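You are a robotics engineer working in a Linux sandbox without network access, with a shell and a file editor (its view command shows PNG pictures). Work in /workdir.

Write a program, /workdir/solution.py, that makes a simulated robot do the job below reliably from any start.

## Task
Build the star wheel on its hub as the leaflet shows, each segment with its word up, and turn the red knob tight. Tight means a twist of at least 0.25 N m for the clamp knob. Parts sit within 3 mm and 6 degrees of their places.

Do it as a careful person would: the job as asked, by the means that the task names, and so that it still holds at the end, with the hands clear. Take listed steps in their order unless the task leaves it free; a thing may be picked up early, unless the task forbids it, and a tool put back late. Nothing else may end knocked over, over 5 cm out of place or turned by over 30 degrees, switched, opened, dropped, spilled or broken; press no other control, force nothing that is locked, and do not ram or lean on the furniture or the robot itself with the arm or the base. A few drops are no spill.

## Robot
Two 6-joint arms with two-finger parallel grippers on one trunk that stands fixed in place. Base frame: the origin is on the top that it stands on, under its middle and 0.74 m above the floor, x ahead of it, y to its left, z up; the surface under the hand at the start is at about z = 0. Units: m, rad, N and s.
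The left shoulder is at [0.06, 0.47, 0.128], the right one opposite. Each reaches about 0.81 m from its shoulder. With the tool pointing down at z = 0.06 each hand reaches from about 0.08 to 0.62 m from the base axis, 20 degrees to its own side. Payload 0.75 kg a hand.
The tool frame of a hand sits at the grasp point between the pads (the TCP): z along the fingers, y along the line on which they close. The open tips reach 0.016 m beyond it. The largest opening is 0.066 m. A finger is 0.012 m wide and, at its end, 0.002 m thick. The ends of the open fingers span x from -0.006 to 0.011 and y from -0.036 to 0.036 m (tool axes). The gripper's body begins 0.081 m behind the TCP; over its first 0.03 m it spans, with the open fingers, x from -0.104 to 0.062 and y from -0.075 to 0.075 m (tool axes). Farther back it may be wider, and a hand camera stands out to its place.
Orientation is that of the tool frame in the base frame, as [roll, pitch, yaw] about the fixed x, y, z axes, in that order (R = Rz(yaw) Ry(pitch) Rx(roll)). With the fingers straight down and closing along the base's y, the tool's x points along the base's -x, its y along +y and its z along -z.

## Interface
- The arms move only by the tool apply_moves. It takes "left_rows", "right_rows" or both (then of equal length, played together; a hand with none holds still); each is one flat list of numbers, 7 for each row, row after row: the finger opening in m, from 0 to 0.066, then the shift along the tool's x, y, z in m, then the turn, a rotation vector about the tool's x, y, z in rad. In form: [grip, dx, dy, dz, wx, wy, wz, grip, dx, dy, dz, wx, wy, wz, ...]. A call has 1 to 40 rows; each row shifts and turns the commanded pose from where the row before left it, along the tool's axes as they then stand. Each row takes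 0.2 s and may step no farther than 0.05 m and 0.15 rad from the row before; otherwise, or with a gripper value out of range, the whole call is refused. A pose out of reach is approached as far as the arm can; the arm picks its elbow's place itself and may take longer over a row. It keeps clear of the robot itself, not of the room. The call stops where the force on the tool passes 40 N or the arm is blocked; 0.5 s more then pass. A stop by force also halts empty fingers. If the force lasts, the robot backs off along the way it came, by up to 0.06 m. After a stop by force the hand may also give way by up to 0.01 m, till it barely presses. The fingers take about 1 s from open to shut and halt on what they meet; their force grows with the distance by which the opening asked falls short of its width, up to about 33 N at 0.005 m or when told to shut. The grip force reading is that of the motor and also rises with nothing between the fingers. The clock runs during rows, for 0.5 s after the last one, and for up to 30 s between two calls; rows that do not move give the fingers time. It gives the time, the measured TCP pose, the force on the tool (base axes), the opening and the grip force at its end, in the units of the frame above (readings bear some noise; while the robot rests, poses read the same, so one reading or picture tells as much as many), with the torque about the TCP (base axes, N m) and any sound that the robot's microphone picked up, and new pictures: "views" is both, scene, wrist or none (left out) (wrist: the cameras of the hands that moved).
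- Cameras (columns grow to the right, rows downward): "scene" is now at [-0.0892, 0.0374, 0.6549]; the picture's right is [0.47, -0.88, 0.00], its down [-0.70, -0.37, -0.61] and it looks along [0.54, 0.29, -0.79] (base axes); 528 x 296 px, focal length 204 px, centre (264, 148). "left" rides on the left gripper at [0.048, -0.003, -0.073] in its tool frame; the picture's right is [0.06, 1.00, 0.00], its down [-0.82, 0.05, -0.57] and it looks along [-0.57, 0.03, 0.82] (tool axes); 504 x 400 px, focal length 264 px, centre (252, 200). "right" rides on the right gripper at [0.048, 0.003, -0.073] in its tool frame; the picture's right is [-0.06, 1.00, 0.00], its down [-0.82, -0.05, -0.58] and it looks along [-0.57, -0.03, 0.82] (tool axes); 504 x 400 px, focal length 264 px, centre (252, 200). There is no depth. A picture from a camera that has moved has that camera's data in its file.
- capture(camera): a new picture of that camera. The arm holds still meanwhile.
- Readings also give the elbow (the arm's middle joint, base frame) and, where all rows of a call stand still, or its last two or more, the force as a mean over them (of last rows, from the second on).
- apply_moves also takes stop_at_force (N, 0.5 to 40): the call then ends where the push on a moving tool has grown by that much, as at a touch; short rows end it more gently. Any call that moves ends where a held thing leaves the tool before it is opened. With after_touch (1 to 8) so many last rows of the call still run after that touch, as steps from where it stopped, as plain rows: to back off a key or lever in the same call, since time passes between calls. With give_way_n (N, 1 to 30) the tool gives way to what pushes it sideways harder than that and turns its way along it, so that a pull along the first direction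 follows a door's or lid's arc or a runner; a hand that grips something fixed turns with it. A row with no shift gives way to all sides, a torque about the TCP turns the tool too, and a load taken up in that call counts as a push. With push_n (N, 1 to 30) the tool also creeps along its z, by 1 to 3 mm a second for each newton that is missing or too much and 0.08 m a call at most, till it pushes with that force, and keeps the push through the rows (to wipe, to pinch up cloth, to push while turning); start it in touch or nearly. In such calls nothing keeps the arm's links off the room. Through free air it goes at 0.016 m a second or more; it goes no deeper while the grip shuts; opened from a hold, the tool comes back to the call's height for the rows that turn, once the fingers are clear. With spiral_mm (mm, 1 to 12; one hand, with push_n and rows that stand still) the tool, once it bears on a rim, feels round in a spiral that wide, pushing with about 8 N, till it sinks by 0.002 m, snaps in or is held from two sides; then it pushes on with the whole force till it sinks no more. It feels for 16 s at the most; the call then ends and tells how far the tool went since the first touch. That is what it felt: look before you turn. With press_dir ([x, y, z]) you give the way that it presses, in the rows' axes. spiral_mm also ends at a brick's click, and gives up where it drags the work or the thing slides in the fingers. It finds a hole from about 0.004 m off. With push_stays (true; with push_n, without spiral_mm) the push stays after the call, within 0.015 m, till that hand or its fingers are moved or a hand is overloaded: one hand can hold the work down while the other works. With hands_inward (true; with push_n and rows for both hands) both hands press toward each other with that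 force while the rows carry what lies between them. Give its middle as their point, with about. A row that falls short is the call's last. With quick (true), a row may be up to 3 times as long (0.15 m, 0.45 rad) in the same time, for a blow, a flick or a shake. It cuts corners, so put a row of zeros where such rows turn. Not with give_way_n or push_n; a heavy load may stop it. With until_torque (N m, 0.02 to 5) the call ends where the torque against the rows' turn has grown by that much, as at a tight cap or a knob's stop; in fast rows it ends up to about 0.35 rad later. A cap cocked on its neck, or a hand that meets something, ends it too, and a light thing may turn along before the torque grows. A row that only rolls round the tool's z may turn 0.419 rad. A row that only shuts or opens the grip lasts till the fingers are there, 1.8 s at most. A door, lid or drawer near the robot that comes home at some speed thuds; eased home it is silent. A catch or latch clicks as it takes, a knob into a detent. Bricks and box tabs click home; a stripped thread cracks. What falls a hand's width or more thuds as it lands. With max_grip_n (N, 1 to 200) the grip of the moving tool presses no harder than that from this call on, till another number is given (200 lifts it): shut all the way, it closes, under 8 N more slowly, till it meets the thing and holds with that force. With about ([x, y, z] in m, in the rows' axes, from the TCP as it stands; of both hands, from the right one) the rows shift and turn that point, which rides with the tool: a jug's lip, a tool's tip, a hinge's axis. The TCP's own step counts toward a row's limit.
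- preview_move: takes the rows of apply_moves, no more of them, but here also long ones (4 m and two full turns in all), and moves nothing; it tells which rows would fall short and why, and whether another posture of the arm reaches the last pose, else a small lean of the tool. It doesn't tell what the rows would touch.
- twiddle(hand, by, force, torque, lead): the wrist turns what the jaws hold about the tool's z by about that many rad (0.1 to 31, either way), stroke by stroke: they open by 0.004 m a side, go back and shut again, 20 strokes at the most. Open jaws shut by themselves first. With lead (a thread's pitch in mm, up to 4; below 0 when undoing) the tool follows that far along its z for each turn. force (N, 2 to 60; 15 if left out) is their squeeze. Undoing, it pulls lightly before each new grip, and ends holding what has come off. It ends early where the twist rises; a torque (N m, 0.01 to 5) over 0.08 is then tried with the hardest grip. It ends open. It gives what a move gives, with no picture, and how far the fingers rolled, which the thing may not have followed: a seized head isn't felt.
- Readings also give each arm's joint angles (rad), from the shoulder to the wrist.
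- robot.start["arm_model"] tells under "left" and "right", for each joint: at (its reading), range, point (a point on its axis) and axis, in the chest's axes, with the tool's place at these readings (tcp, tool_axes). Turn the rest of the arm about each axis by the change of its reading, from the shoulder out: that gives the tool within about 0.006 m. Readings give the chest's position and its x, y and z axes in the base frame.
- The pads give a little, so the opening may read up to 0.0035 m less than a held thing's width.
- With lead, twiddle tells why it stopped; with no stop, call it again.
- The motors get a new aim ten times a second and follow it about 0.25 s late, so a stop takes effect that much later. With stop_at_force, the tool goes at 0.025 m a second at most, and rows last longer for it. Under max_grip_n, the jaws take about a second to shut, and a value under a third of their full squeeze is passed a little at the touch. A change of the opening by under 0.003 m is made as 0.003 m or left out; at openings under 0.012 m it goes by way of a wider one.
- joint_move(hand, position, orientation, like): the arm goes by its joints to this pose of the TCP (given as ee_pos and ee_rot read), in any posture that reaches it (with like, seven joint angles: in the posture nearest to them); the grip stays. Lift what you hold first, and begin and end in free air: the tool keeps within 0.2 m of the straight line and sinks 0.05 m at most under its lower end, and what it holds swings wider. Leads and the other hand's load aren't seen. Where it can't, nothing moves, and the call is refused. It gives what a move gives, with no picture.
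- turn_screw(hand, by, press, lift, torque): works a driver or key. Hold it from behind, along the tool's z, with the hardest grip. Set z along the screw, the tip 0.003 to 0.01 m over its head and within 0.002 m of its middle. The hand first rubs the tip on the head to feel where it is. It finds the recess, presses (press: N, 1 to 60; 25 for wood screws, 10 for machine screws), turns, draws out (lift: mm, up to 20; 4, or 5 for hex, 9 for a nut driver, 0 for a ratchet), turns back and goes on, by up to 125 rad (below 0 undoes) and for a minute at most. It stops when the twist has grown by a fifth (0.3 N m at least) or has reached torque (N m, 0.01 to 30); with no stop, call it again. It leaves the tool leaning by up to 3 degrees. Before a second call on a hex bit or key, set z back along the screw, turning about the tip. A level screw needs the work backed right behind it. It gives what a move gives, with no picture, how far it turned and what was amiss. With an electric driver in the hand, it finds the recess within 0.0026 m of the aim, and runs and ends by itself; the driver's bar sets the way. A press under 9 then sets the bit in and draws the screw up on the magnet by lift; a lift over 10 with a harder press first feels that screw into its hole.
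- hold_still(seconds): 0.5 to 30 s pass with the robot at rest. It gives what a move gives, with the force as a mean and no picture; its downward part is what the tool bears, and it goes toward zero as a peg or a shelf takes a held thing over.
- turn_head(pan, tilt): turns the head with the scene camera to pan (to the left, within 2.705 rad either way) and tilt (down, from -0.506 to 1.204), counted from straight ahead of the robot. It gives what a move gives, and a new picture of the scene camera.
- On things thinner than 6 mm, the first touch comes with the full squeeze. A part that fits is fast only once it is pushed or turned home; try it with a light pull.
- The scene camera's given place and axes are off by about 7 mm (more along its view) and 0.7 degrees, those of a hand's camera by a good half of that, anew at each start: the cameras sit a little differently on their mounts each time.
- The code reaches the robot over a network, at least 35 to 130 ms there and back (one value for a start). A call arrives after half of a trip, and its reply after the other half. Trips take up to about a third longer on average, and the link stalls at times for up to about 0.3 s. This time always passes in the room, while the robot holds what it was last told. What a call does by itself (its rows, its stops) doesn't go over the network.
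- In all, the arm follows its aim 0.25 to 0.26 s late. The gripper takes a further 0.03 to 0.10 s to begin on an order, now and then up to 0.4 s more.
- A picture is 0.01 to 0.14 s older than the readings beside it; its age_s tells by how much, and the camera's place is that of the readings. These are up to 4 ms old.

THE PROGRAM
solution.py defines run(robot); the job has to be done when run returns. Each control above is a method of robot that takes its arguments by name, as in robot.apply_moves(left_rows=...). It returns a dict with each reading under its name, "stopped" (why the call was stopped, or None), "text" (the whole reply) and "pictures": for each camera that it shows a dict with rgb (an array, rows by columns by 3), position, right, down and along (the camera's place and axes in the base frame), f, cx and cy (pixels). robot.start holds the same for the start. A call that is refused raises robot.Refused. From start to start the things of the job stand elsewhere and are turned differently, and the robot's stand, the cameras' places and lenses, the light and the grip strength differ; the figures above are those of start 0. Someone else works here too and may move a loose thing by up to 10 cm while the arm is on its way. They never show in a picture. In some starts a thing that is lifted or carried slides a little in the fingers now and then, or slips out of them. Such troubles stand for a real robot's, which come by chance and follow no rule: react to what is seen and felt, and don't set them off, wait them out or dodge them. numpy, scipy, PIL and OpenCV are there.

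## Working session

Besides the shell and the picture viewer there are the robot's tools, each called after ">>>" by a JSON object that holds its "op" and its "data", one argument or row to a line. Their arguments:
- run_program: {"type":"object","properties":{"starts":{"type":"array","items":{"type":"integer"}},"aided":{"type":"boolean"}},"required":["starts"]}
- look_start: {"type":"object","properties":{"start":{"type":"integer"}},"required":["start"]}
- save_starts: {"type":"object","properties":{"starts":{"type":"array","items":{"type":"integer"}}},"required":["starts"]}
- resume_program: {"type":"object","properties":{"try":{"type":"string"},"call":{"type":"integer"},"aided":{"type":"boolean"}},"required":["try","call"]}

Start 0 reads:
clock: 0.0
left_ee_pos: [0.352, 0.4462, 0.3063]
left_ee_rot: [3.138, -0.017, -3.141]
left_force: [-0.5, -0.3, 0.5]
left_ft_torque: [-0.03, -0.06, 0.0]
left_width: 0.0659
left_grip_force: 0.0
left_joint angles: [0.082, -0.178, 0.0, 1.504, -0.002, 1.833, 0.082]
left_elbow: [0.0661, 0.47, 0.434]
right_ee_pos: [0.3949, -0.4696, 0.2021]
right_ee_rot: [3.141, -0.019, -3.135]
right_force: [-0.3, -0.8, 0.6]
right_ft_torque: [-0.01, 0.0, 0.0]
right_width: 0.0659
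right_grip_force: 0.0
right_joint angles: [0.002, -0.065, 0.0, 1.733, 0.0, 1.492, -0.007]
right_elbow: [0.0998, -0.4701, 0.4311]
chest position: [-0.0001, 0.0, 0.1279]
chest axes: [[1.0, 0.0, 0.0], [0.0, 1.0, 0.0], [0.0, 0.0, 1.0]]
head pan, tilt: [0.487, 0.909]
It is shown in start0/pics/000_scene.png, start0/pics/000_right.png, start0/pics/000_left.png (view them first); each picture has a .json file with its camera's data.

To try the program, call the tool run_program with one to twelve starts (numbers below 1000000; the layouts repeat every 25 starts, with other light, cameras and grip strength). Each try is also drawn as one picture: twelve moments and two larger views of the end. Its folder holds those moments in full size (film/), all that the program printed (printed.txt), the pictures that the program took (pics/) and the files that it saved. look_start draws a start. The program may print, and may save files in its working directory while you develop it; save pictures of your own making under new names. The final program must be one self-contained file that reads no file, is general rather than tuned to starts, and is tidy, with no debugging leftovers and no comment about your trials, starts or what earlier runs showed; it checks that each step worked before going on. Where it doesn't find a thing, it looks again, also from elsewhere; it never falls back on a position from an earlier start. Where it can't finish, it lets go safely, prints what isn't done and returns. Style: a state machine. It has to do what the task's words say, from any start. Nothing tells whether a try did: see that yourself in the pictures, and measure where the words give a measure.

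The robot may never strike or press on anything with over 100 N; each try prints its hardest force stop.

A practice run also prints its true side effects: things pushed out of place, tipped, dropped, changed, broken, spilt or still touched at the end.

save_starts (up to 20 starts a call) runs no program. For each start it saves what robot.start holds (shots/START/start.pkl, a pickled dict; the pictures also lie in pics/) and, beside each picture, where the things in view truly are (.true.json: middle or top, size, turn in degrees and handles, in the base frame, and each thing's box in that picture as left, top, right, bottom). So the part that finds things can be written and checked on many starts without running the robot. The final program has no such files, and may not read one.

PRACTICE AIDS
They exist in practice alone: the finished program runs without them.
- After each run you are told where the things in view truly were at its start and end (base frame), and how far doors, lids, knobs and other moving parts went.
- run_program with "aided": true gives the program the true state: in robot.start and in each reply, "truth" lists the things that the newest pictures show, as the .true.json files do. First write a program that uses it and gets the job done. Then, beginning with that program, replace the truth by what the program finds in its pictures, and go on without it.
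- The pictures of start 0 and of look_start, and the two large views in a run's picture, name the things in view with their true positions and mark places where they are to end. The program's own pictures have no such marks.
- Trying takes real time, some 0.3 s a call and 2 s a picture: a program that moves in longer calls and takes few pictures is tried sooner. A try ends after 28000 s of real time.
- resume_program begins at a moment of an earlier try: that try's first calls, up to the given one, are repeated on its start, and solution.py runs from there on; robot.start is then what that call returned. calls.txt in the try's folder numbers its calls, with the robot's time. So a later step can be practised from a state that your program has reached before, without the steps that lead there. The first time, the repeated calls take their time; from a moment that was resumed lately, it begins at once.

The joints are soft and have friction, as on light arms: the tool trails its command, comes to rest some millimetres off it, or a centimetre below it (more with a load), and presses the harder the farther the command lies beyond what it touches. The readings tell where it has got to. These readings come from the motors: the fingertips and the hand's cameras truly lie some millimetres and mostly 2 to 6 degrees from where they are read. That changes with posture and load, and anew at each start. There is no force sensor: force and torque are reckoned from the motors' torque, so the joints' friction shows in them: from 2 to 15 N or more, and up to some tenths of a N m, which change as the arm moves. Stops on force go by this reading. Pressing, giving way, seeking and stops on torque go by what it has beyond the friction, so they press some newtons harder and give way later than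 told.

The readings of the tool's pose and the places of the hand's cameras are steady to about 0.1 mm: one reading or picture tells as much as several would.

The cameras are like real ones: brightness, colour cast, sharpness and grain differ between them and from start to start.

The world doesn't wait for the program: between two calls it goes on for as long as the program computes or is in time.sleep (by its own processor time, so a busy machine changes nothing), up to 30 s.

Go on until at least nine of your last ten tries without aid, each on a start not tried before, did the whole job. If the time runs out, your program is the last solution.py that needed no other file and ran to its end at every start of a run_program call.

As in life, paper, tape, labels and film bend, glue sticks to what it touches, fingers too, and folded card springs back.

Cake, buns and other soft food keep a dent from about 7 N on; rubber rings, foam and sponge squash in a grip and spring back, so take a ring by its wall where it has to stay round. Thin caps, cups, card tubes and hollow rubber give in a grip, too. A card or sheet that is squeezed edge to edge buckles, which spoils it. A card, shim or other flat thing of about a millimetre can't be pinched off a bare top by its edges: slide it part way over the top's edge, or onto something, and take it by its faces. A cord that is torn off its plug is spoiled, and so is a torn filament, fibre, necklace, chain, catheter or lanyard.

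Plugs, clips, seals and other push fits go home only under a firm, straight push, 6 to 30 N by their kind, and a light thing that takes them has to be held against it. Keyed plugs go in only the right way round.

```bash
cd /workdir; ls -laR . | head -50; cat start0/pics/*.json; nproc; free -g; python3 --version
```

```text
.:
total 16
drwxr-xr-x  4 agent agent 4096 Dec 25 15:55 .
drwxr-xr-x 22 root  root  4096 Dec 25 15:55 ..
drwxr-xr-x  2 agent agent 4096 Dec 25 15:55 pics
drwxr-xr-x  3 agent agent 4096 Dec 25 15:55 start0

./pics:
total 8
drwxr-xr-x 2 agent agent 4096 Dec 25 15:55 .
drwxr-xr-x 4 agent agent 4096 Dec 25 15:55 ..

./start0:
total 12
drwxr-xr-x 3 agent agent 4096 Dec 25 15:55 .
drwxr-xr-x 4 agent agent 4096 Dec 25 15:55 ..
drwxr-xr-x 2 agent agent 4096 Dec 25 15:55 pics

./start0/pics:
total 744
drwxr-xr-x 2 agent agent   4096 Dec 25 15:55 .
drwxr-xr-x 3 agent agent   4096 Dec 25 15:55 ..
-rw-r--r-- 1 agent agent    196 Jan  1  1970 000_left.json
-rw-r--r-- 1 agent agent 243942 Jan  1  1970 000_left.png
-rw-r--r-- 1 agent agent    201 Jan  1  1970 000_right.json
-rw-r--r-- 1 agent agent 251982 Jan  1  1970 000_right.png
-rw-r--r-- 1 agent agent    197 Jan  1  1970 000_scene.json
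-rw-r--r-- 1 agent agent 237715 Jan  1  1970 000_scene.png
{"position": [0.3065, 0.4434, 0.3801], "right": [-0.0611, 0.9981, 0.0052], "down": [0.8271, 0.0476, 0.56], "along": [0.5586, 0.0385, -0.8285], "f": 263.5, "cx": 252.0, "cy": 200.0, "age_s": 0.035}{"position": [0.3484, -0.4679, 0.2767], "right": [0.0519, 0.9987, -0.0008], "down": [0.8285, -0.0426, 0.5585], "along": [0.5576, -0.0296, -0.8295], "f": 263.5, "cx": 252.0, "cy": 200.0, "age_s": 0.021}{"position": [-0.0892, 0.0374, 0.6549], "right": [0.4674, -0.884, 0.0], "down": [-0.6975, -0.3688, -0.6144], "along": [0.5431, 0.2872, -0.789], "f": 203.5, "cx": 264.0, "cy": 148.0, "age_s": 0.018}2
               total        used        free      shared  buff/cache   available
Mem:               3           0           3           0           0           3
Swap:              0           0           0
Python 3.13.15
```

View /workdir/start0/pics/000_scene.png

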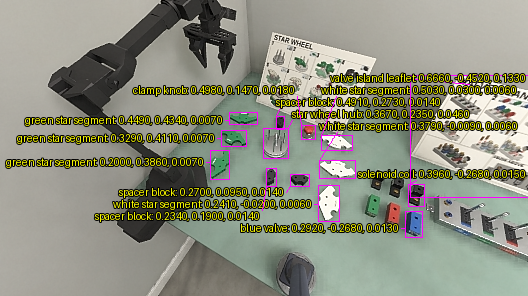

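View /workdir/start0/pics/000_right.png

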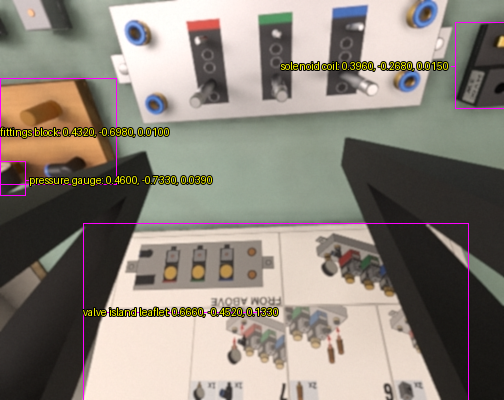

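View /workdir/start0/pics/000_left.png

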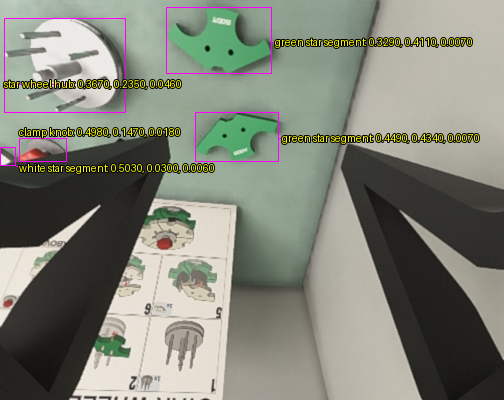

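>>> {"op": "save_starts", "data": {
  "starts": [0,1,2,3,4,5,6,7,8,9,10,11,12,13,14,15,16,17,18,19]
}}

```text
shots/0: start.pkl, pics/000_scene.true.json, pics/000_right.true.json, pics/000_left.true.json
shots/1: start.pkl, pics/000_scene.true.json, pics/000_right.true.json, pics/000_left.true.json
shots/2: start.pkl, pics/000_scene.true.json, pics/000_right.true.json, pics/000_left.true.json
shots/3: start.pkl, pics/000_scene.true.json, pics/000_right.true.json, pics/000_left.true.json
shots/4: start.pkl, pics/000_scene.true.json, pics/000_right.true.json, pics/000_left.true.json
shots/5: start.pkl, pics/000_scene.true.json, pics/000_right.true.json, pics/000_left.true.json
shots/6: start.pkl, pics/000_scene.true.json, pics/000_right.true.json, pics/000_left.true.json
shots/7: start.pkl, pics/000_scene.true.json, pics/000_right.true.json, pics/000_left.true.json
shots/8: start.pkl, pics/000_scene.true.json, pics/000_right.true.json, pics/000_left.true.json
shots/9: start.pkl, pics/000_scene.true.json, pics/000_right.true.json, pics/000_left.true.json
shots/10: start.pkl, pics/000_scene.true.json, pics/000_right.true.json, pics/000_left.true.json
shots/11: start.pkl, pics/000_scene.true.json, pics/000_right.true.json, pics/000_left.true.json
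shots/12: start.pkl, pics/000_scene.true.json, pics/000_right.true.json, pics/000_left.true.json
shots/13: start.pkl, pics/000_scene.true.json, pics/000_right.true.json, pics/000_left.true.json
shots/14: start.pkl, pics/000_scene.true.json, pics/000_right.true.json, pics/000_left.true.json
shots/15: start.pkl, pics/000_scene.true.json, pics/000_right.true.json, pics/000_left.true.json
shots/16: start.pkl, pics/000_scene.true.json, pics/000_right.true.json, pics/000_left.true.json
shots/17: start.pkl, pics/000_scene.true.json, pics/000_right.true.json, pics/000_left.true.json
shots/18: start.pkl, pics/000_scene.true.json, pics/000_right.true.json, pics/000_left.true.json
shots/19: start.pkl, pics/000_scene.true.json, pics/000_right.true.json, pics/000_left.true.json
```

>>> {"op": "look_start", "data": {
  "start": 1
}}

```text
clock: 0.0
left_ee_pos: [0.3223, 0.4653, 0.3069]
left_ee_rot: [-3.142, -0.017, 3.141]
left_force: [0.6, 0.5, 0.2]
left_ft_torque: [0.01, 0.01, 0.0]
left_width: 0.0659
left_grip_force: 0.0
left_joint angles: [0.017, -0.278, 0.0, 1.6, 0.0, 1.838, 0.017]
left_elbow: [0.035, 0.4699, 0.433]
right_ee_pos: [0.3945, -0.4694, 0.202]
right_ee_rot: [-3.14, -0.021, 3.141]
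right_force: [0.2, -0.5, 0.2]
right_ft_torque: [0.01, -0.02, 0.0]
right_width: 0.0659
right_grip_force: 0.0
right_joint angles: [0.003, -0.065, 0.0, 1.733, -0.002, 1.494, 0.002]
right_elbow: [0.1001, -0.47, 0.431]
chest position: [0.0001, -0.0, 0.128]
chest axes: [[1.0, 0.0, 0.0], [0.0, 1.0, 0.0], [0.0, 0.0, 1.0]]
head pan, tilt: [0.387, 1.037]
pictures: runs/002_start1/pics/000_scene.png, runs/002_start1/pics/000_right.png, runs/002_start1/pics/000_left.png
```

>>> {"op": "save_starts", "data": {
  "starts": [20,21,22,23,24,25,26,27,28,29]
}}

```text
shots/20: start.pkl, pics/000_scene.true.json, pics/000_right.true.json, pics/000_left.true.json
shots/21: start.pkl, pics/000_scene.true.json, pics/000_right.true.json, pics/000_left.true.json
shots/22: start.pkl, pics/000_scene.true.json, pics/000_right.true.json, pics/000_left.true.json
shots/23: start.pkl, pics/000_scene.true.json, pics/000_right.true.json, pics/000_left.true.json
shots/24: start.pkl, pics/000_scene.true.json, pics/000_right.true.json, pics/000_left.true.json
shots/25: start.pkl, pics/000_scene.true.json, pics/000_right.true.json, pics/000_left.true.json
shots/26: start.pkl, pics/000_scene.true.json, pics/000_right.true.json, pics/000_left.true.json
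shots/27: start.pkl, pics/000_scene.true.json, pics/000_right.true.json, pics/000_left.true.json
shots/28: start.pkl, pics/000_scene.true.json, pics/000_right.true.json, pics/000_left.true.json
shots/29: start.pkl, pics/000_scene.true.json, pics/000_right.true.json, pics/000_left.true.json
```

```bash
cd /workdir; cat shots/0/pics/000_scene.true.json; echo; cat shots/0/pics/000_left.true.json; python3 -c "
import pickle
s=pickle.load(open('shots/0/start.pkl','rb'))
for k,v in s.items():
    if k=='pictures':
        for c,p in v.items(): print(c,{a:(b if a!='rgb' else b.shape) for a,b in p.items()})
    else: print(k,repr(v))
"; pip list 2>/dev/null
```

```text
{"time_s": 0.0, "things": [{"name": "star wheel hub", "centre": [0.367, 0.235, 0.046], "size": [0.1, 0.1, 0.092], "yaw": -53.0, "tilt": 0, "foot_top_z": [0.0, 0.092], "box": [263, 128, 288, 158]}, {"name": "green star segment", "centre": [0.2, 0.386, 0.007], "size": [0.127, 0.066, 0.014], "yaw": -172.0, "tilt": 0, "foot_top_z": [0.0, 0.014], "box": [210, 150, 229, 179]}, {"name": "spacer block", "centre": [0.27, 0.095, 0.014], "size": [0.062, 0.031, 0.028], "yaw": 113.0, "tilt": 0, "foot_top_z": [0.0, 0.028], "box": [290, 174, 309, 186]}, {"name": "white star segment", "centre": [0.241, -0.02, 0.006], "size": [0.127, 0.066, 0.012], "yaw": 11.0, "tilt": 0, "foot_top_z": [0.0, 0.012], "box": [318, 185, 339, 221]}, {"name": "green star segment", "centre": [0.329, 0.411, 0.007], "size": [0.127, 0.066, 0.014], "yaw": -95.0, "tilt": 0, "foot_top_z": [0.0, 0.014], "box": [221, 130, 246, 146]}, {"name": "spacer block", "centre": [0.491, 0.273, 0.014], "size": [0.062, 0.031, 0.028], "yaw": 17.0, "tilt": 0, "foot_top_z": [0.0, 0.028], "box": [276, 116, 284, 129]}, {"name": "white star segment", "centre": [0.379, -0.009, 0.006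], "size": [0.127, 0.066, 0.012], "yaw": 100.0, "tilt": 0, "foot_top_z": [0.0, 0.012], "box": [319, 160, 355, 178]}, {"name": "green star segment", "centre": [0.449, 0.434, 0.007], "size": [0.127, 0.066, 0.014], "yaw": 112.0, "tilt": 0, "foot_top_z": [0.0, 0.014], "box": [229, 112, 257, 124]}, {"name": "spacer block", "centre": [0.234, 0.19, 0.014], "size": [0.062, 0.031, 0.028], "yaw": -166.0, "tilt": 0, "foot_top_z": [0.0, 0.028], "box": [266, 168, 276, 186]}, {"name": "white star segment", "centre": [0.503, 0.03, 0.006], "size": [0.127, 0.066, 0.012], "yaw": -89.0, "tilt": 0, "foot_top_z": [0.0, 0.012], "box": [321, 135, 352, 150]}, {"name": "clamp knob", "centre": [0.498, 0.147, 0.018], "size": [0.058, 0.058, 0.036], "yaw": 88.0, "tilt": 0, "foot_top_z": [0.0, 0.036], "box": [301, 125, 315, 139]}, {"name": "solenoid coil", "centre": [0.396, -0.268, 0.015], "size": [0.028, 0.061, 0.03], "yaw": -90.0, "tilt": 0, "foot_top_z": [0.0, 0.03], "box": [408, 184, 424, 206]}, {"name": "valve island leaflet", "centre": [0.666, -0.452, 0.133], "size": [0.42, 0.193, 0.265], "yaw": -90.0, "tilt": 0, "foot_top_z": [0.0, 0.265], "box": [410, 75, 528, 197]}, {"name": "blue valve", "centre": [0.292, -0.268, 0.013], "size": [0.028, 0.064, 0.026], "yaw": -90.0, "tilt": 0, "foot_top_z": [0.0, 0.026], "box": [405, 211, 422, 237]}, {"name": "fittings block", "centre": [0.432, -0.698, 0.01], "size": [0.13, 0.1, 0.019], "yaw": -90.0, "tilt": 0, "foot_top_z": [0.0, 0.019]}, {"name": "pressure gauge", "centre": [0.46, -0.733, 0.039], "size": [0.04, 0.02, 0.062], "yaw": -90.0, "tilt": 0, "foot_top_z": [0.008, 0.07]}]}
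{"time_s": 0.0, "things": [{"name": "star wheel hub", "centre": [0.367, 0.235, 0.046], "size": [0.1, 0.1, 0.092], "yaw": -53.0, "tilt": 0, "foot_top_z": [0.0, 0.092], "box": [4, 18, 125, 112]}, {"name": "green star segment", "centre": [0.2, 0.386, 0.007], "size": [0.127, 0.066, 0.014], "yaw": -172.0, "tilt": 0, "foot_top_z": [0.0, 0.014]}, {"name": "spacer block", "centre": [0.27, 0.095, 0.014], "size": [0.062, 0.031, 0.028], "yaw": 113.0, "tilt": 0, "foot_top_z": [0.0, 0.028]}, {"name": "white star segment", "centre": [0.241, -0.02, 0.006], "size": [0.127, 0.066, 0.012], "yaw": 11.0, "tilt": 0, "foot_top_z": [0.0, 0.012]}, {"name": "green star segment", "centre": [0.329, 0.411, 0.007], "size": [0.127, 0.066, 0.014], "yaw": -95.0, "tilt": 0, "foot_top_z": [0.0, 0.014], "box": [166, 7, 271, 73]}, {"name": "spacer block", "centre": [0.491, 0.273, 0.014], "size": [0.062, 0.031, 0.028], "yaw": 17.0, "tilt": 0, "foot_top_z": [0.0, 0.028]}, {"name": "white star segment", "centre": [0.379, -0.009, 0.006], "size": [0.127, 0.066, 0.012], "yaw": 100.0, "tilt": 0, "foot_top_z": [0.0, 0.012]}, {"name": "green star segment", "centre": [0.449, 0.434, 0.007], "size": [0.127, 0.066, 0.014], "yaw": 112.0, "tilt": 0, "foot_top_z": [0.0, 0.014], "box": [195, 112, 278, 161]}, {"name": "spacer block", "centre": [0.234, 0.19, 0.014], "size": [0.062, 0.031, 0.028], "yaw": -166.0, "tilt": 0, "foot_top_z": [0.0, 0.028]}, {"name": "white star segment", "centre": [0.503, 0.03, 0.006], "size": [0.127, 0.066, 0.012], "yaw": -89.0, "tilt": 0, "foot_top_z": [0.0, 0.012], "box": [0, 147, 15, 165]}, {"name": "clamp knob", "centre": [0.498, 0.147, 0.018], "size": [0.058, 0.058, 0.036], "yaw": 88.0, "tilt": 0, "foot_top_z": [0.0, 0.036], "box": [19, 138, 66, 161]}, {"name": "solenoid coil", "centre": [0.396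, -0.268, 0.015], "size": [0.028, 0.061, 0.03], "yaw": -90.0, "tilt": 0, "foot_top_z": [0.0, 0.03]}, {"name": "valve island leaflet", "centre": [0.666, -0.452, 0.133], "size": [0.42, 0.193, 0.265], "yaw": -90.0, "tilt": 0, "foot_top_z": [0.0, 0.265]}, {"name": "blue valve", "centre": [0.292, -0.268, 0.013], "size": [0.028, 0.064, 0.026], "yaw": -90.0, "tilt": 0, "foot_top_z": [0.0, 0.026]}, {"name": "fittings block", "centre": [0.432, -0.698, 0.01], "size": [0.13, 0.1, 0.019], "yaw": -90.0, "tilt": 0, "foot_top_z": [0.0, 0.019]}, {"name": "pressure gauge", "centre": [0.46, -0.733, 0.039], "size": [0.04, 0.02, 0.062], "yaw": -90.0, "tilt": 0, "foot_top_z": [0.008, 0.07]}]}stopped None
text 'clock: 0.0\nleft_ee_pos: [0.352, 0.4462, 0.3063]\nleft_ee_rot: [3.138, -0.017, -3.141]\nleft_force: [-0.5, -0.3, 0.5]\nleft_ft_torque: [-0.03, -0.06, 0.0]\nleft_width: 0.0659\nleft_grip_force: 0.0\nleft_joint angles: [0.082, -0.178, 0.0, 1.504, -0.002, 1.833, 0.082]\nleft_elbow: [0.0661, 0.47, 0.434]\nright_ee_pos: [0.3949, -0.4696, 0.2021]\nright_ee_rot: [3.141, -0.019, -3.135]\nright_force: [-0.3, -0.8, 0.6]\nright_ft_torque: [-0.01, 0.0, 0.0]\nright_width: 0.0659\nright_grip_force: 0.0\nright_joint angles: [0.002, -0.065, 0.0, 1.733, 0.0, 1.492, -0.007]\nright_elbow: [0.0998, -0.4701, 0.4311]\nchest position: [-0.0001, 0.0, 0.1279]\nchest axes: [[1.0, 0.0, 0.0], [0.0, 1.0, 0.0], [0.0, 0.0, 1.0]]\nhead pan, tilt: [0.487, 0.909]'
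clock 0.0
left_ee_pos [0.352, 0.4462, 0.3063]
left_ee_rot [3.138, -0.017, -3.141]
left_force [-0.5, -0.3, 0.5]
left_ft_torque [-0.03, -0.06, 0.0]
left_width 0.0659
left_grip_force 0.0
left_joint angles [0.082, -0.178, 0.0, 1.504, -0.002, 1.833, 0.082]
left_elbow [0.0661, 0.47, 0.434]
right_ee_pos [0.3949, -0.4696, 0.2021]
right_ee_rot [3.141, -0.019, -3.135]
right_force [-0.3, -0.8, 0.6]
right_ft_torque [-0.01, 0.0, 0.0]
right_width 0.0659
right_grip_force 0.0
right_joint angles [0.002, -0.065, 0.0, 1.733, 0.0, 1.492, -0.007]
right_elbow [0.0998, -0.4701, 0.4311]
chest position [-0.0001, 0.0, 0.1279]
chest axes [[1.0, 0.0, 0.0], [0.0, 1.0, 0.0], [0.0, 0.0, 1.0]]
head pan, tilt [0.487, 0.909]
scene {'position': array([-0.0892,  0.0374,  0.6549]), 'right': array([ 0.4674, -0.884 ,  0.    ]), 'down': array([-0.6975, -0.3688, -0.6144]), 'along': array([ 0.5431,  0.2872, -0.789 ]), 'f': 203.5, 'cx': 264.0, 'cy': 148.0, 'age_s': 0.018, 'rgb': (296, 528, 3)}
right {'position': array([ 0.3484, -0.4679,  0.2767]), 'right': array([ 5.190e-02,  9.987e-01, -8.000e-04]), 'down': array([ 0.8285, -0.0426,  0.5585]), 'along': array([ 0.5576, -0.0296, -0.8295]), 'f': 263.5, 'cx': 252.0, 'cy': 200.0, 'age_s': 0.021, 'rgb': (400, 504, 3)}
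left {'position': array([0.3065, 0.4434, 0.3801]), 'right': array([-0.0611,  0.9981,  0.0052]), 'down': array([0.8271, 0.0476, 0.56  ]), 'along': array([ 0.5586,  0.0385, -0.8285]), 'f': 263.5, 'cx': 252.0, 'cy': 200.0, 'age_s': 0.035, 'rgb': (400, 504, 3)}
arm_model {'left': {'at': [0.08255, -0.17767, 0.0, 1.50517, -0.00175, 1.83277, 0.08168], 'range': [[-3.05433, 3.05433], [-1.81514, 1.22173], [0.0, 0.0], [0.03491, 3.10669], [-3.05433, 3.05433], [-1.8326, 2.19911], [-3.05433, 3.05433]], 'point': [[0.06, 0.47, -0.048], [0.06, 0.47, 0.0], [0.06, 0.47, 0.0], [0.0656, 0.4695, 0.3058], [0.259, 0.4535, 0.354], [0.3557, 0.4455, 0.3781], [0.3538, 0.4459, 0.2734]], 'axis': [[0.0, 0.0, -1.0], [0.0824, 0.9966, 0.0], [0.0, 0.0, 0.0], [0.0824, 0.9966, 0.0], [-0.9672, 0.08, -0.241], [0.082, 0.9966, 0.0017], [0.0184, -0.0033, 0.9998]], 'slides': [False, False, False, False, False, False, False], 'tcp': [0.3521, 0.4462, 0.1784], 'tool_axes': [[-0.9998, -0.0004, 0.0176], [-0.0003, 1.0, 0.0033], [-0.0176, 0.0033, -0.9998]]}, 'right': {'at': [0.0014, -0.06405, 0.0, 1.73276, -0.00035, 1.49261, -0.00628], 'range': [[-3.05433, 3.05433], [-1.81514, 1.22173], [0.0, 0.0], [0.03491, 3.10669], [-3.05433, 3.05433], [-1.8326, 2.19911], [-3.05433, 3.05433]], 'point': [[0.06, -0.47, -0.048], [0.06, -0.47, 0.0], [0.06, -0.47, 0.0], [0.1002, -0.4699, 0.3032], [0.2993, -0.4697, 0.2837], [0.3988, -0.4695, 0.2739], [0.3967, -0.4696, 0.1692]], 'axis': [[0.0, 0.0, 1.0], [-0.0014, 1.0, 0.0], [0.0, 0.0, 0.0], [-0.0014, 1.0, 0.0], [0.9952, 0.0014, -0.0977], [-0.0014, 1.0, -0.0003], [-0.0198, -0.0004, -0.9998]], 'slides': [False, False, False, False, False, False, False], 'tcp': [0.3949, -0.4696, 0.0742], 'tool_axes': [[-0.9998, -0.0069, 0.019], [-0.0069, 1.0, -0.0002], [-0.019, -0.0003, -0.9998]]}}
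```

View /workdir/runs/002_start1/pics/000_scene.png

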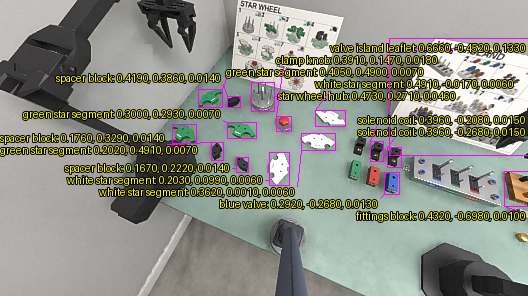

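```bash
cd /workdir; mkdir -p tools view; cat > tools/lay.py <<'E'
import pickle, json, numpy as np
from PIL import Image
ims=[]
for i in range(30):
    s=pickle.load(open(f'shots/{i}/start.pkl','rb'))
    t=json.load(open(f'shots/{i}/pics/000_scene.true.json'))['things']
    print(i, s['head pan, tilt'], s['left_ee_pos'], s['right_ee_pos'], s['pictures']['scene']['f'], s['pictures']['left']['f'], s['pictures']['scene']['position'])
    for x in t:
        if any(k in x['name'] for k in ['star','spacer','knob']):
            print('    ',x['name'],x['centre'],x['yaw'],x['tilt'],x['size'])
    ims.append(s['pictures']['scene']['rgb'])
for k in range(2):
    Image.fromarray(np.vstack([np.hstack(ims[k*15+r*3:k*15+r*3+3]) for r in range(5)])).save(f'view/scenes{k}.png')
E
python3 tools/lay.py | awk 'NR<=60 || /^[0-9]/ || /hub|leaflet/'
```

```text
0 [0.487, 0.909] [0.352, 0.4462, 0.3063] [0.3949, -0.4696, 0.2021] 203.5 263.5 [-0.0892  0.0374  0.6549]
     star wheel hub [0.367, 0.235, 0.046] -53.0 0 [0.1, 0.1, 0.092]
     green star segment [0.2, 0.386, 0.007] -172.0 0 [0.127, 0.066, 0.014]
     spacer block [0.27, 0.095, 0.014] 113.0 0 [0.062, 0.031, 0.028]
     white star segment [0.241, -0.02, 0.006] 11.0 0 [0.127, 0.066, 0.012]
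     green star segment [0.329, 0.411, 0.007] -95.0 0 [0.127, 0.066, 0.014]
     spacer block [0.491, 0.273, 0.014] 17.0 0 [0.062, 0.031, 0.028]
     white star segment [0.379, -0.009, 0.006] 100.0 0 [0.127, 0.066, 0.012]
     green star segment [0.449, 0.434, 0.007] 112.0 0 [0.127, 0.066, 0.014]
     spacer block [0.234, 0.19, 0.014] -166.0 0 [0.062, 0.031, 0.028]
     white star segment [0.503, 0.03, 0.006] -89.0 0 [0.127, 0.066, 0.012]
     clamp knob [0.498, 0.147, 0.018] 88.0 0 [0.058, 0.058, 0.036]
1 [0.387, 1.037] [0.3223, 0.4653, 0.3069] [0.3945, -0.4694, 0.202] 198.6 263.5 [-0.0938  0.027   0.6452]
     star wheel hub [0.473, 0.271, 0.046] 118.0 0 [0.1, 0.1, 0.092]
     green star segment [0.202, 0.491, 0.007] -106.0 0 [0.127, 0.066, 0.014]
     spacer block [0.167, 0.222, 0.014] -118.0 0 [0.062, 0.031, 0.028]
     white star segment [0.203, 0.099, 0.006] -170.0 0 [0.127, 0.066, 0.012]
     green star segment [0.3, 0.293, 0.007] -95.0 0 [0.127, 0.066, 0.014]
     spacer block [0.419, 0.386, 0.014] -31.0 0 [0.062, 0.031, 0.028]
     white star segment [0.362, 0.001, 0.006] -77.0 0 [0.127, 0.066, 0.012]
     green star segment [0.405, 0.49, 0.007] -20.0 0 [0.127, 0.066, 0.014]
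     spacer block [0.176, 0.329, 0.014] -166.0 0 [0.062, 0.031, 0.028]
     white star segment [0.491, -0.017, 0.006] 82.0 0 [0.127, 0.066, 0.012]
     clamp knob [0.391, 0.147, 0.018] 101.0 0 [0.058, 0.058, 0.036]
2 [0.267, 1.094] [0.2958, 0.3864, 0.2917] [0.3948, -0.4695, 0.2022] 220.9 263.5 [-0.0952  0.0177  0.6412]
     star wheel hub [0.306, 0.22, 0.046] -110.0 0 [0.1, 0.1, 0.092]
     green star segment [0.287, 0.525, 0.007] -7.0 0 [0.127, 0.066, 0.014]
     spacer block [0.204, 0.212, 0.014] -85.0 0 [0.062, 0.031, 0.028]
     white star segment [0.138, -0.02, 0.006] 84.0 0 [0.127, 0.066, 0.012]
     green star segment [0.043, 0.18, 0.007] -69.0 0 [0.127, 0.066, 0.014]
     spacer block [0.175, 0.109, 0.014] -70.0 0 [0.062, 0.031, 0.028]
     white star segment [0.272, -0.003, 0.006] -67.0 0 [0.127, 0.066, 0.012]
     green star segment [0.321, 0.403, 0.007] -157.0 0 [0.127, 0.066, 0.014]
     spacer block [0.434, 0.204, 0.014] -94.0 0 [0.062, 0.031, 0.028]
     white star segment [0.395, 0.015, 0.006] -96.0 0 [0.127, 0.066, 0.012]
     clamp knob [0.194, 0.389, 0.018] 112.0 0 [0.058, 0.058, 0.036]
3 [0.195, 0.991] [0.3227, 0.4406, 0.2577] [0.3945, -0.4699, 0.2021] 192.9 263.5 [-0.0867  0.0145  0.6486]
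     star wheel hub [0.349, 0.173, 0.046] 113.0 0 [0.1, 0.1, 0.092]
     green star segment [0.265, 0.49, 0.007] 79.0 0 [0.127, 0.066, 0.014]
     spacer block [0.186, 0.198, 0.014] -28.0 0 [0.062, 0.031, 0.028]
     white star segment [0.195, 0.087, 0.006] 170.0 0 [0.127, 0.066, 0.012]
     green star segment [0.384, 0.427, 0.007] 88.0 0 [0.127, 0.066, 0.014]
     spacer block [0.277, 0.296, 0.014] 12.0 0 [0.062, 0.031, 0.028]
     white star segment [0.354, -0.001, 0.006] -86.0 0 [0.127, 0.066, 0.012]
     green star segment [0.505, 0.432, 0.007] 109.0 0 [0.127, 0.066, 0.014]
     spacer block [0.427, 0.306, 0.014] 163.0 0 [0.062, 0.031, 0.028]
     white star segment [0.484, -0.029, 0.006] -99.0 0 [0.127, 0.066, 0.012]
     clamp knob [0.525, 0.227, 0.018] 93.0 0 [0.058, 0.058, 0.036]
4 [0.648, 1.002] [0.3174, 0.3798, 0.3187] [0.3948, -0.4696, 0.2022] 221.3 263.5 [-0.101   0.0447  0.6477]
     star wheel hub [0.139, 0.335, 0.046] -53.0 0 [0.1, 0.1, 0.092]
     green star segment [0.308, 0.481, 0.007] -98.0 0 [0.127, 0.066, 0.014]
     spacer block [0.318, 0.01, 0.014] 102.0 0 [0.062, 0.031, 0.028]
     white star segment [0.214, -0.045, 0.006] -54.0 0 [0.127, 0.066, 0.012]
     green star segment [0.468, 0.311, 0.007] -33.0 0 [0.127, 0.066, 0.014]
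     spacer block [0.319, 0.342, 0.014] 18.0 0 [0.062, 0.031, 0.028]
     white star segment [0.363, 0.157, 0.006] -95.0 0 [0.127, 0.066, 0.012]
     green star segment [0.519, 0.509, 0.007] 85.0 0 [0.127, 0.066, 0.014]
     spacer block [0.343, 0.269, 0.014] 174.0 0 [0.062, 0.031, 0.028]
     white star segment [0.46, -0.026, 0.006] -39.0 0 [0.127, 0.066, 0.012]
     clamp knob [0.488, 0.183, 0.018] -148.0 0 [0.058, 0.058, 0.036]
5 [0.452, 0.895] [0.3043, 0.443, 0.2845] [0.3944, -0.4699, 0.2016] 195.4 263.5 [-0.0873  0.0354  0.656 ]
     star wheel hub [0.305, 0.245, 0.046] -98.0 0 [0.1, 0.1, 0.092]
6 [0.536, 1.107] [0.2935, 0.3368, 0.3197] [0.3946, -0.4695, 0.202] 213.6 263.5 [-0.103   0.0339  0.6404]
     star wheel hub [0.351, 0.222, 0.046] -9.0 0 [0.1, 0.1, 0.092]
7 [0.311, 1.093] [0.3055, 0.3237, 0.3327] [0.3947, -0.4696, 0.2019] 209.1 263.5 [-0.0958  0.0205  0.6413]
     star wheel hub [0.373, 0.199, 0.046] -82.0 0 [0.1, 0.1, 0.092]
8 [0.358, 1.133] [0.2958, 0.4634, 0.2999] [0.3945, -0.4696, 0.2018] 202.6 263.5 [-0.0997  0.0225  0.6387]
     star wheel hub [0.377, 0.222, 0.046] -90.0 0 [0.1, 0.1, 0.092]
9 [0.11, 1.122] [0.2893, 0.3647, 0.2721] [0.2863, 0.0047, 0.2178] 180.6 263.5 [-0.0952  0.0071  0.6394]
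     star wheel hub [0.356, 0.163, 0.046] -81.0 0 [0.1, 0.1, 0.092]
10 [0.349, 1.117] [0.334, 0.3936, 0.3344] [0.3945, -0.4699, 0.202] 234.1 263.5 [-0.0984  0.0224  0.6398]
     star wheel hub [0.337, 0.251, 0.046] -72.0 0 [0.1, 0.1, 0.092]
11 [0.333, 1.016] [0.2904, 0.3016, 0.3295] [0.3947, -0.4694, 0.2017] 243.4 263.5 [-0.091   0.0239  0.6468]
     star wheel hub [0.354, 0.191, 0.046] -14.0 0 [0.1, 0.1, 0.092]
12 [0.267, 1.0] [0.3065, 0.4549, 0.2669] [0.395, -0.4695, 0.2018] 202.4 263.5 [-0.0886  0.0196  0.6479]
     star wheel hub [0.402, 0.174, 0.046] 21.0 0 [0.1, 0.1, 0.092]
13 [0.187, 0.915] [0.2674, 0.3831, 0.3103] [0.3948, -0.4703, 0.2023] 203.1 263.5 [-0.0816  0.0148  0.6546]
     star wheel hub [0.319, 0.331, 0.046] 31.0 0 [0.1, 0.1, 0.092]
14 [0.398, 1.094] [0.2814, 0.3591, 0.2947] [0.3947, -0.4694, 0.2023] 199.1 263.5 [-0.0981  0.0261  0.6412]
     star wheel hub [0.39, 0.244, 0.046] -98.0 0 [0.1, 0.1, 0.092]
15 [0.134, 0.948] [0.3344, 0.3336, 0.3093] [0.2872, 0.0017, 0.2164] 183.5 263.5 [-0.0831  0.0104  0.6518]
     star wheel hub [0.393, 0.185, 0.046] -111.0 0 [0.1, 0.1, 0.092]
16 [0.541, 0.956] [0.3201, 0.4533, 0.3271] [0.3945, -0.4701, 0.2021] 240.1 263.5 [-0.0939  0.0397  0.6513]
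     star wheel hub [0.315, 0.173, 0.046] -72.0 0 [0.1, 0.1, 0.092]
17 [0.572, 0.806] [0.3293, 0.4523, 0.2891] [0.3946, -0.4698, 0.2018] 185.7 263.5 [-0.0877  0.0466  0.6634]
     star wheel hub [0.389, 0.198, 0.046] -81.0 0 [0.1, 0.1, 0.092]
18 [0.545, 1.133] [0.2947, 0.383, 0.3414] [0.2879, 0.0048, 0.2179] 186.2 263.5 [-0.1051  0.0333  0.6387]
     star wheel hub [0.395, 0.176, 0.046] -30.0 0 [0.1, 0.1, 0.092]
19 [0.71, 1.1] [0.2867, 0.3795, 0.3461] [0.3947, -0.469, 0.2021] 205.9 263.5 [-0.1093  0.0437  0.6409]
     star wheel hub [0.377, 0.222, 0.046] -90.0 0 [0.1, 0.1, 0.092]
20 [0.67, 1.009] [0.3081, 0.41, 0.2474] [0.3948, -0.4695, 0.2025] 233.9 263.5 [-0.1025  0.0457  0.6473]
     star wheel hub [0.366, 0.191, 0.046] 149.0 0 [0.1, 0.1, 0.092]
21 [0.529, 1.028] [0.2637, 0.3986, 0.2988] [0.3948, -0.4694, 0.2021] 217.9 263.5 [-0.0976  0.0363  0.6459]
     star wheel hub [0.344, 0.188, 0.046] -169.0 0 [0.1, 0.1, 0.092]
22 [0.442, 0.904] [0.2551, 0.3918, 0.3074] [0.3947, -0.4705, 0.2018] 206.8 263.5 [-0.0874  0.0344  0.6553]
     star wheel hub [0.478, 0.191, 0.046] 23.0 0 [0.1, 0.1, 0.092]
23 [0.145, 1.061] [0.2848, 0.3071, 0.3214] [0.3947, -0.4707, 0.2017] 220.7 263.5 [-0.0909  0.0101  0.6436]
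     star wheel hub [0.324, 0.168, 0.046] 85.0 0 [0.1, 0.1, 0.092]
24 [0.237, 0.915] [0.3979, 0.4253, 0.2452] [0.2877, -0.0092, 0.2173] 199.4 263.5 [-0.0826  0.0188  0.6545]
     star wheel hub [0.379, 0.22, 0.046] 160.0 0 [0.1, 0.1, 0.092]
25 [0.583, 1.082] [0.3279, 0.465, 0.3443] [0.3948, -0.4696, 0.2022] 182.8 263.5 [-0.103   0.0375  0.6422]
     star wheel hub [0.367, 0.235, 0.046] -53.0 0 [0.1, 0.1, 0.092]
26 [0.482, 0.962] [0.3624, 0.4128, 0.2879] [0.3947, -0.4694, 0.2022] 234.8 263.5 [-0.0921  0.0356  0.6508]
     star wheel hub [0.473, 0.271, 0.046] 118.0 0 [0.1, 0.1, 0.092]
27 [0.202, 1.028] [0.3751, 0.3948, 0.2681] [0.3948, -0.4698, 0.2024] 200.1 263.5 [-0.0894  0.0144  0.6458]
     star wheel hub [0.306, 0.22, 0.046] -110.0 0 [0.1, 0.1, 0.092]
     star wheel leaflet [0.577, 0.293, 0.133] -90.0 0 [0.42, 0.193, 0.265]
28 [0.52, 1.065] [0.3059, 0.4046, 0.2466] [0.3944, -0.4698, 0.202] 219.7 263.5 [-0.0998  0.0346  0.6433]
     star wheel hub [0.349, 0.173, 0.046] 113.0 0 [0.1, 0.1, 0.092]
29 [0.353, 0.955] [0.2739, 0.3498, 0.3445] [0.3948, -0.4694, 0.2022] 219.7 263.5 [-0.0876  0.0266  0.6513]
     star wheel hub [0.139, 0.335, 0.046] -53.0 0 [0.1, 0.1, 0.092]
```

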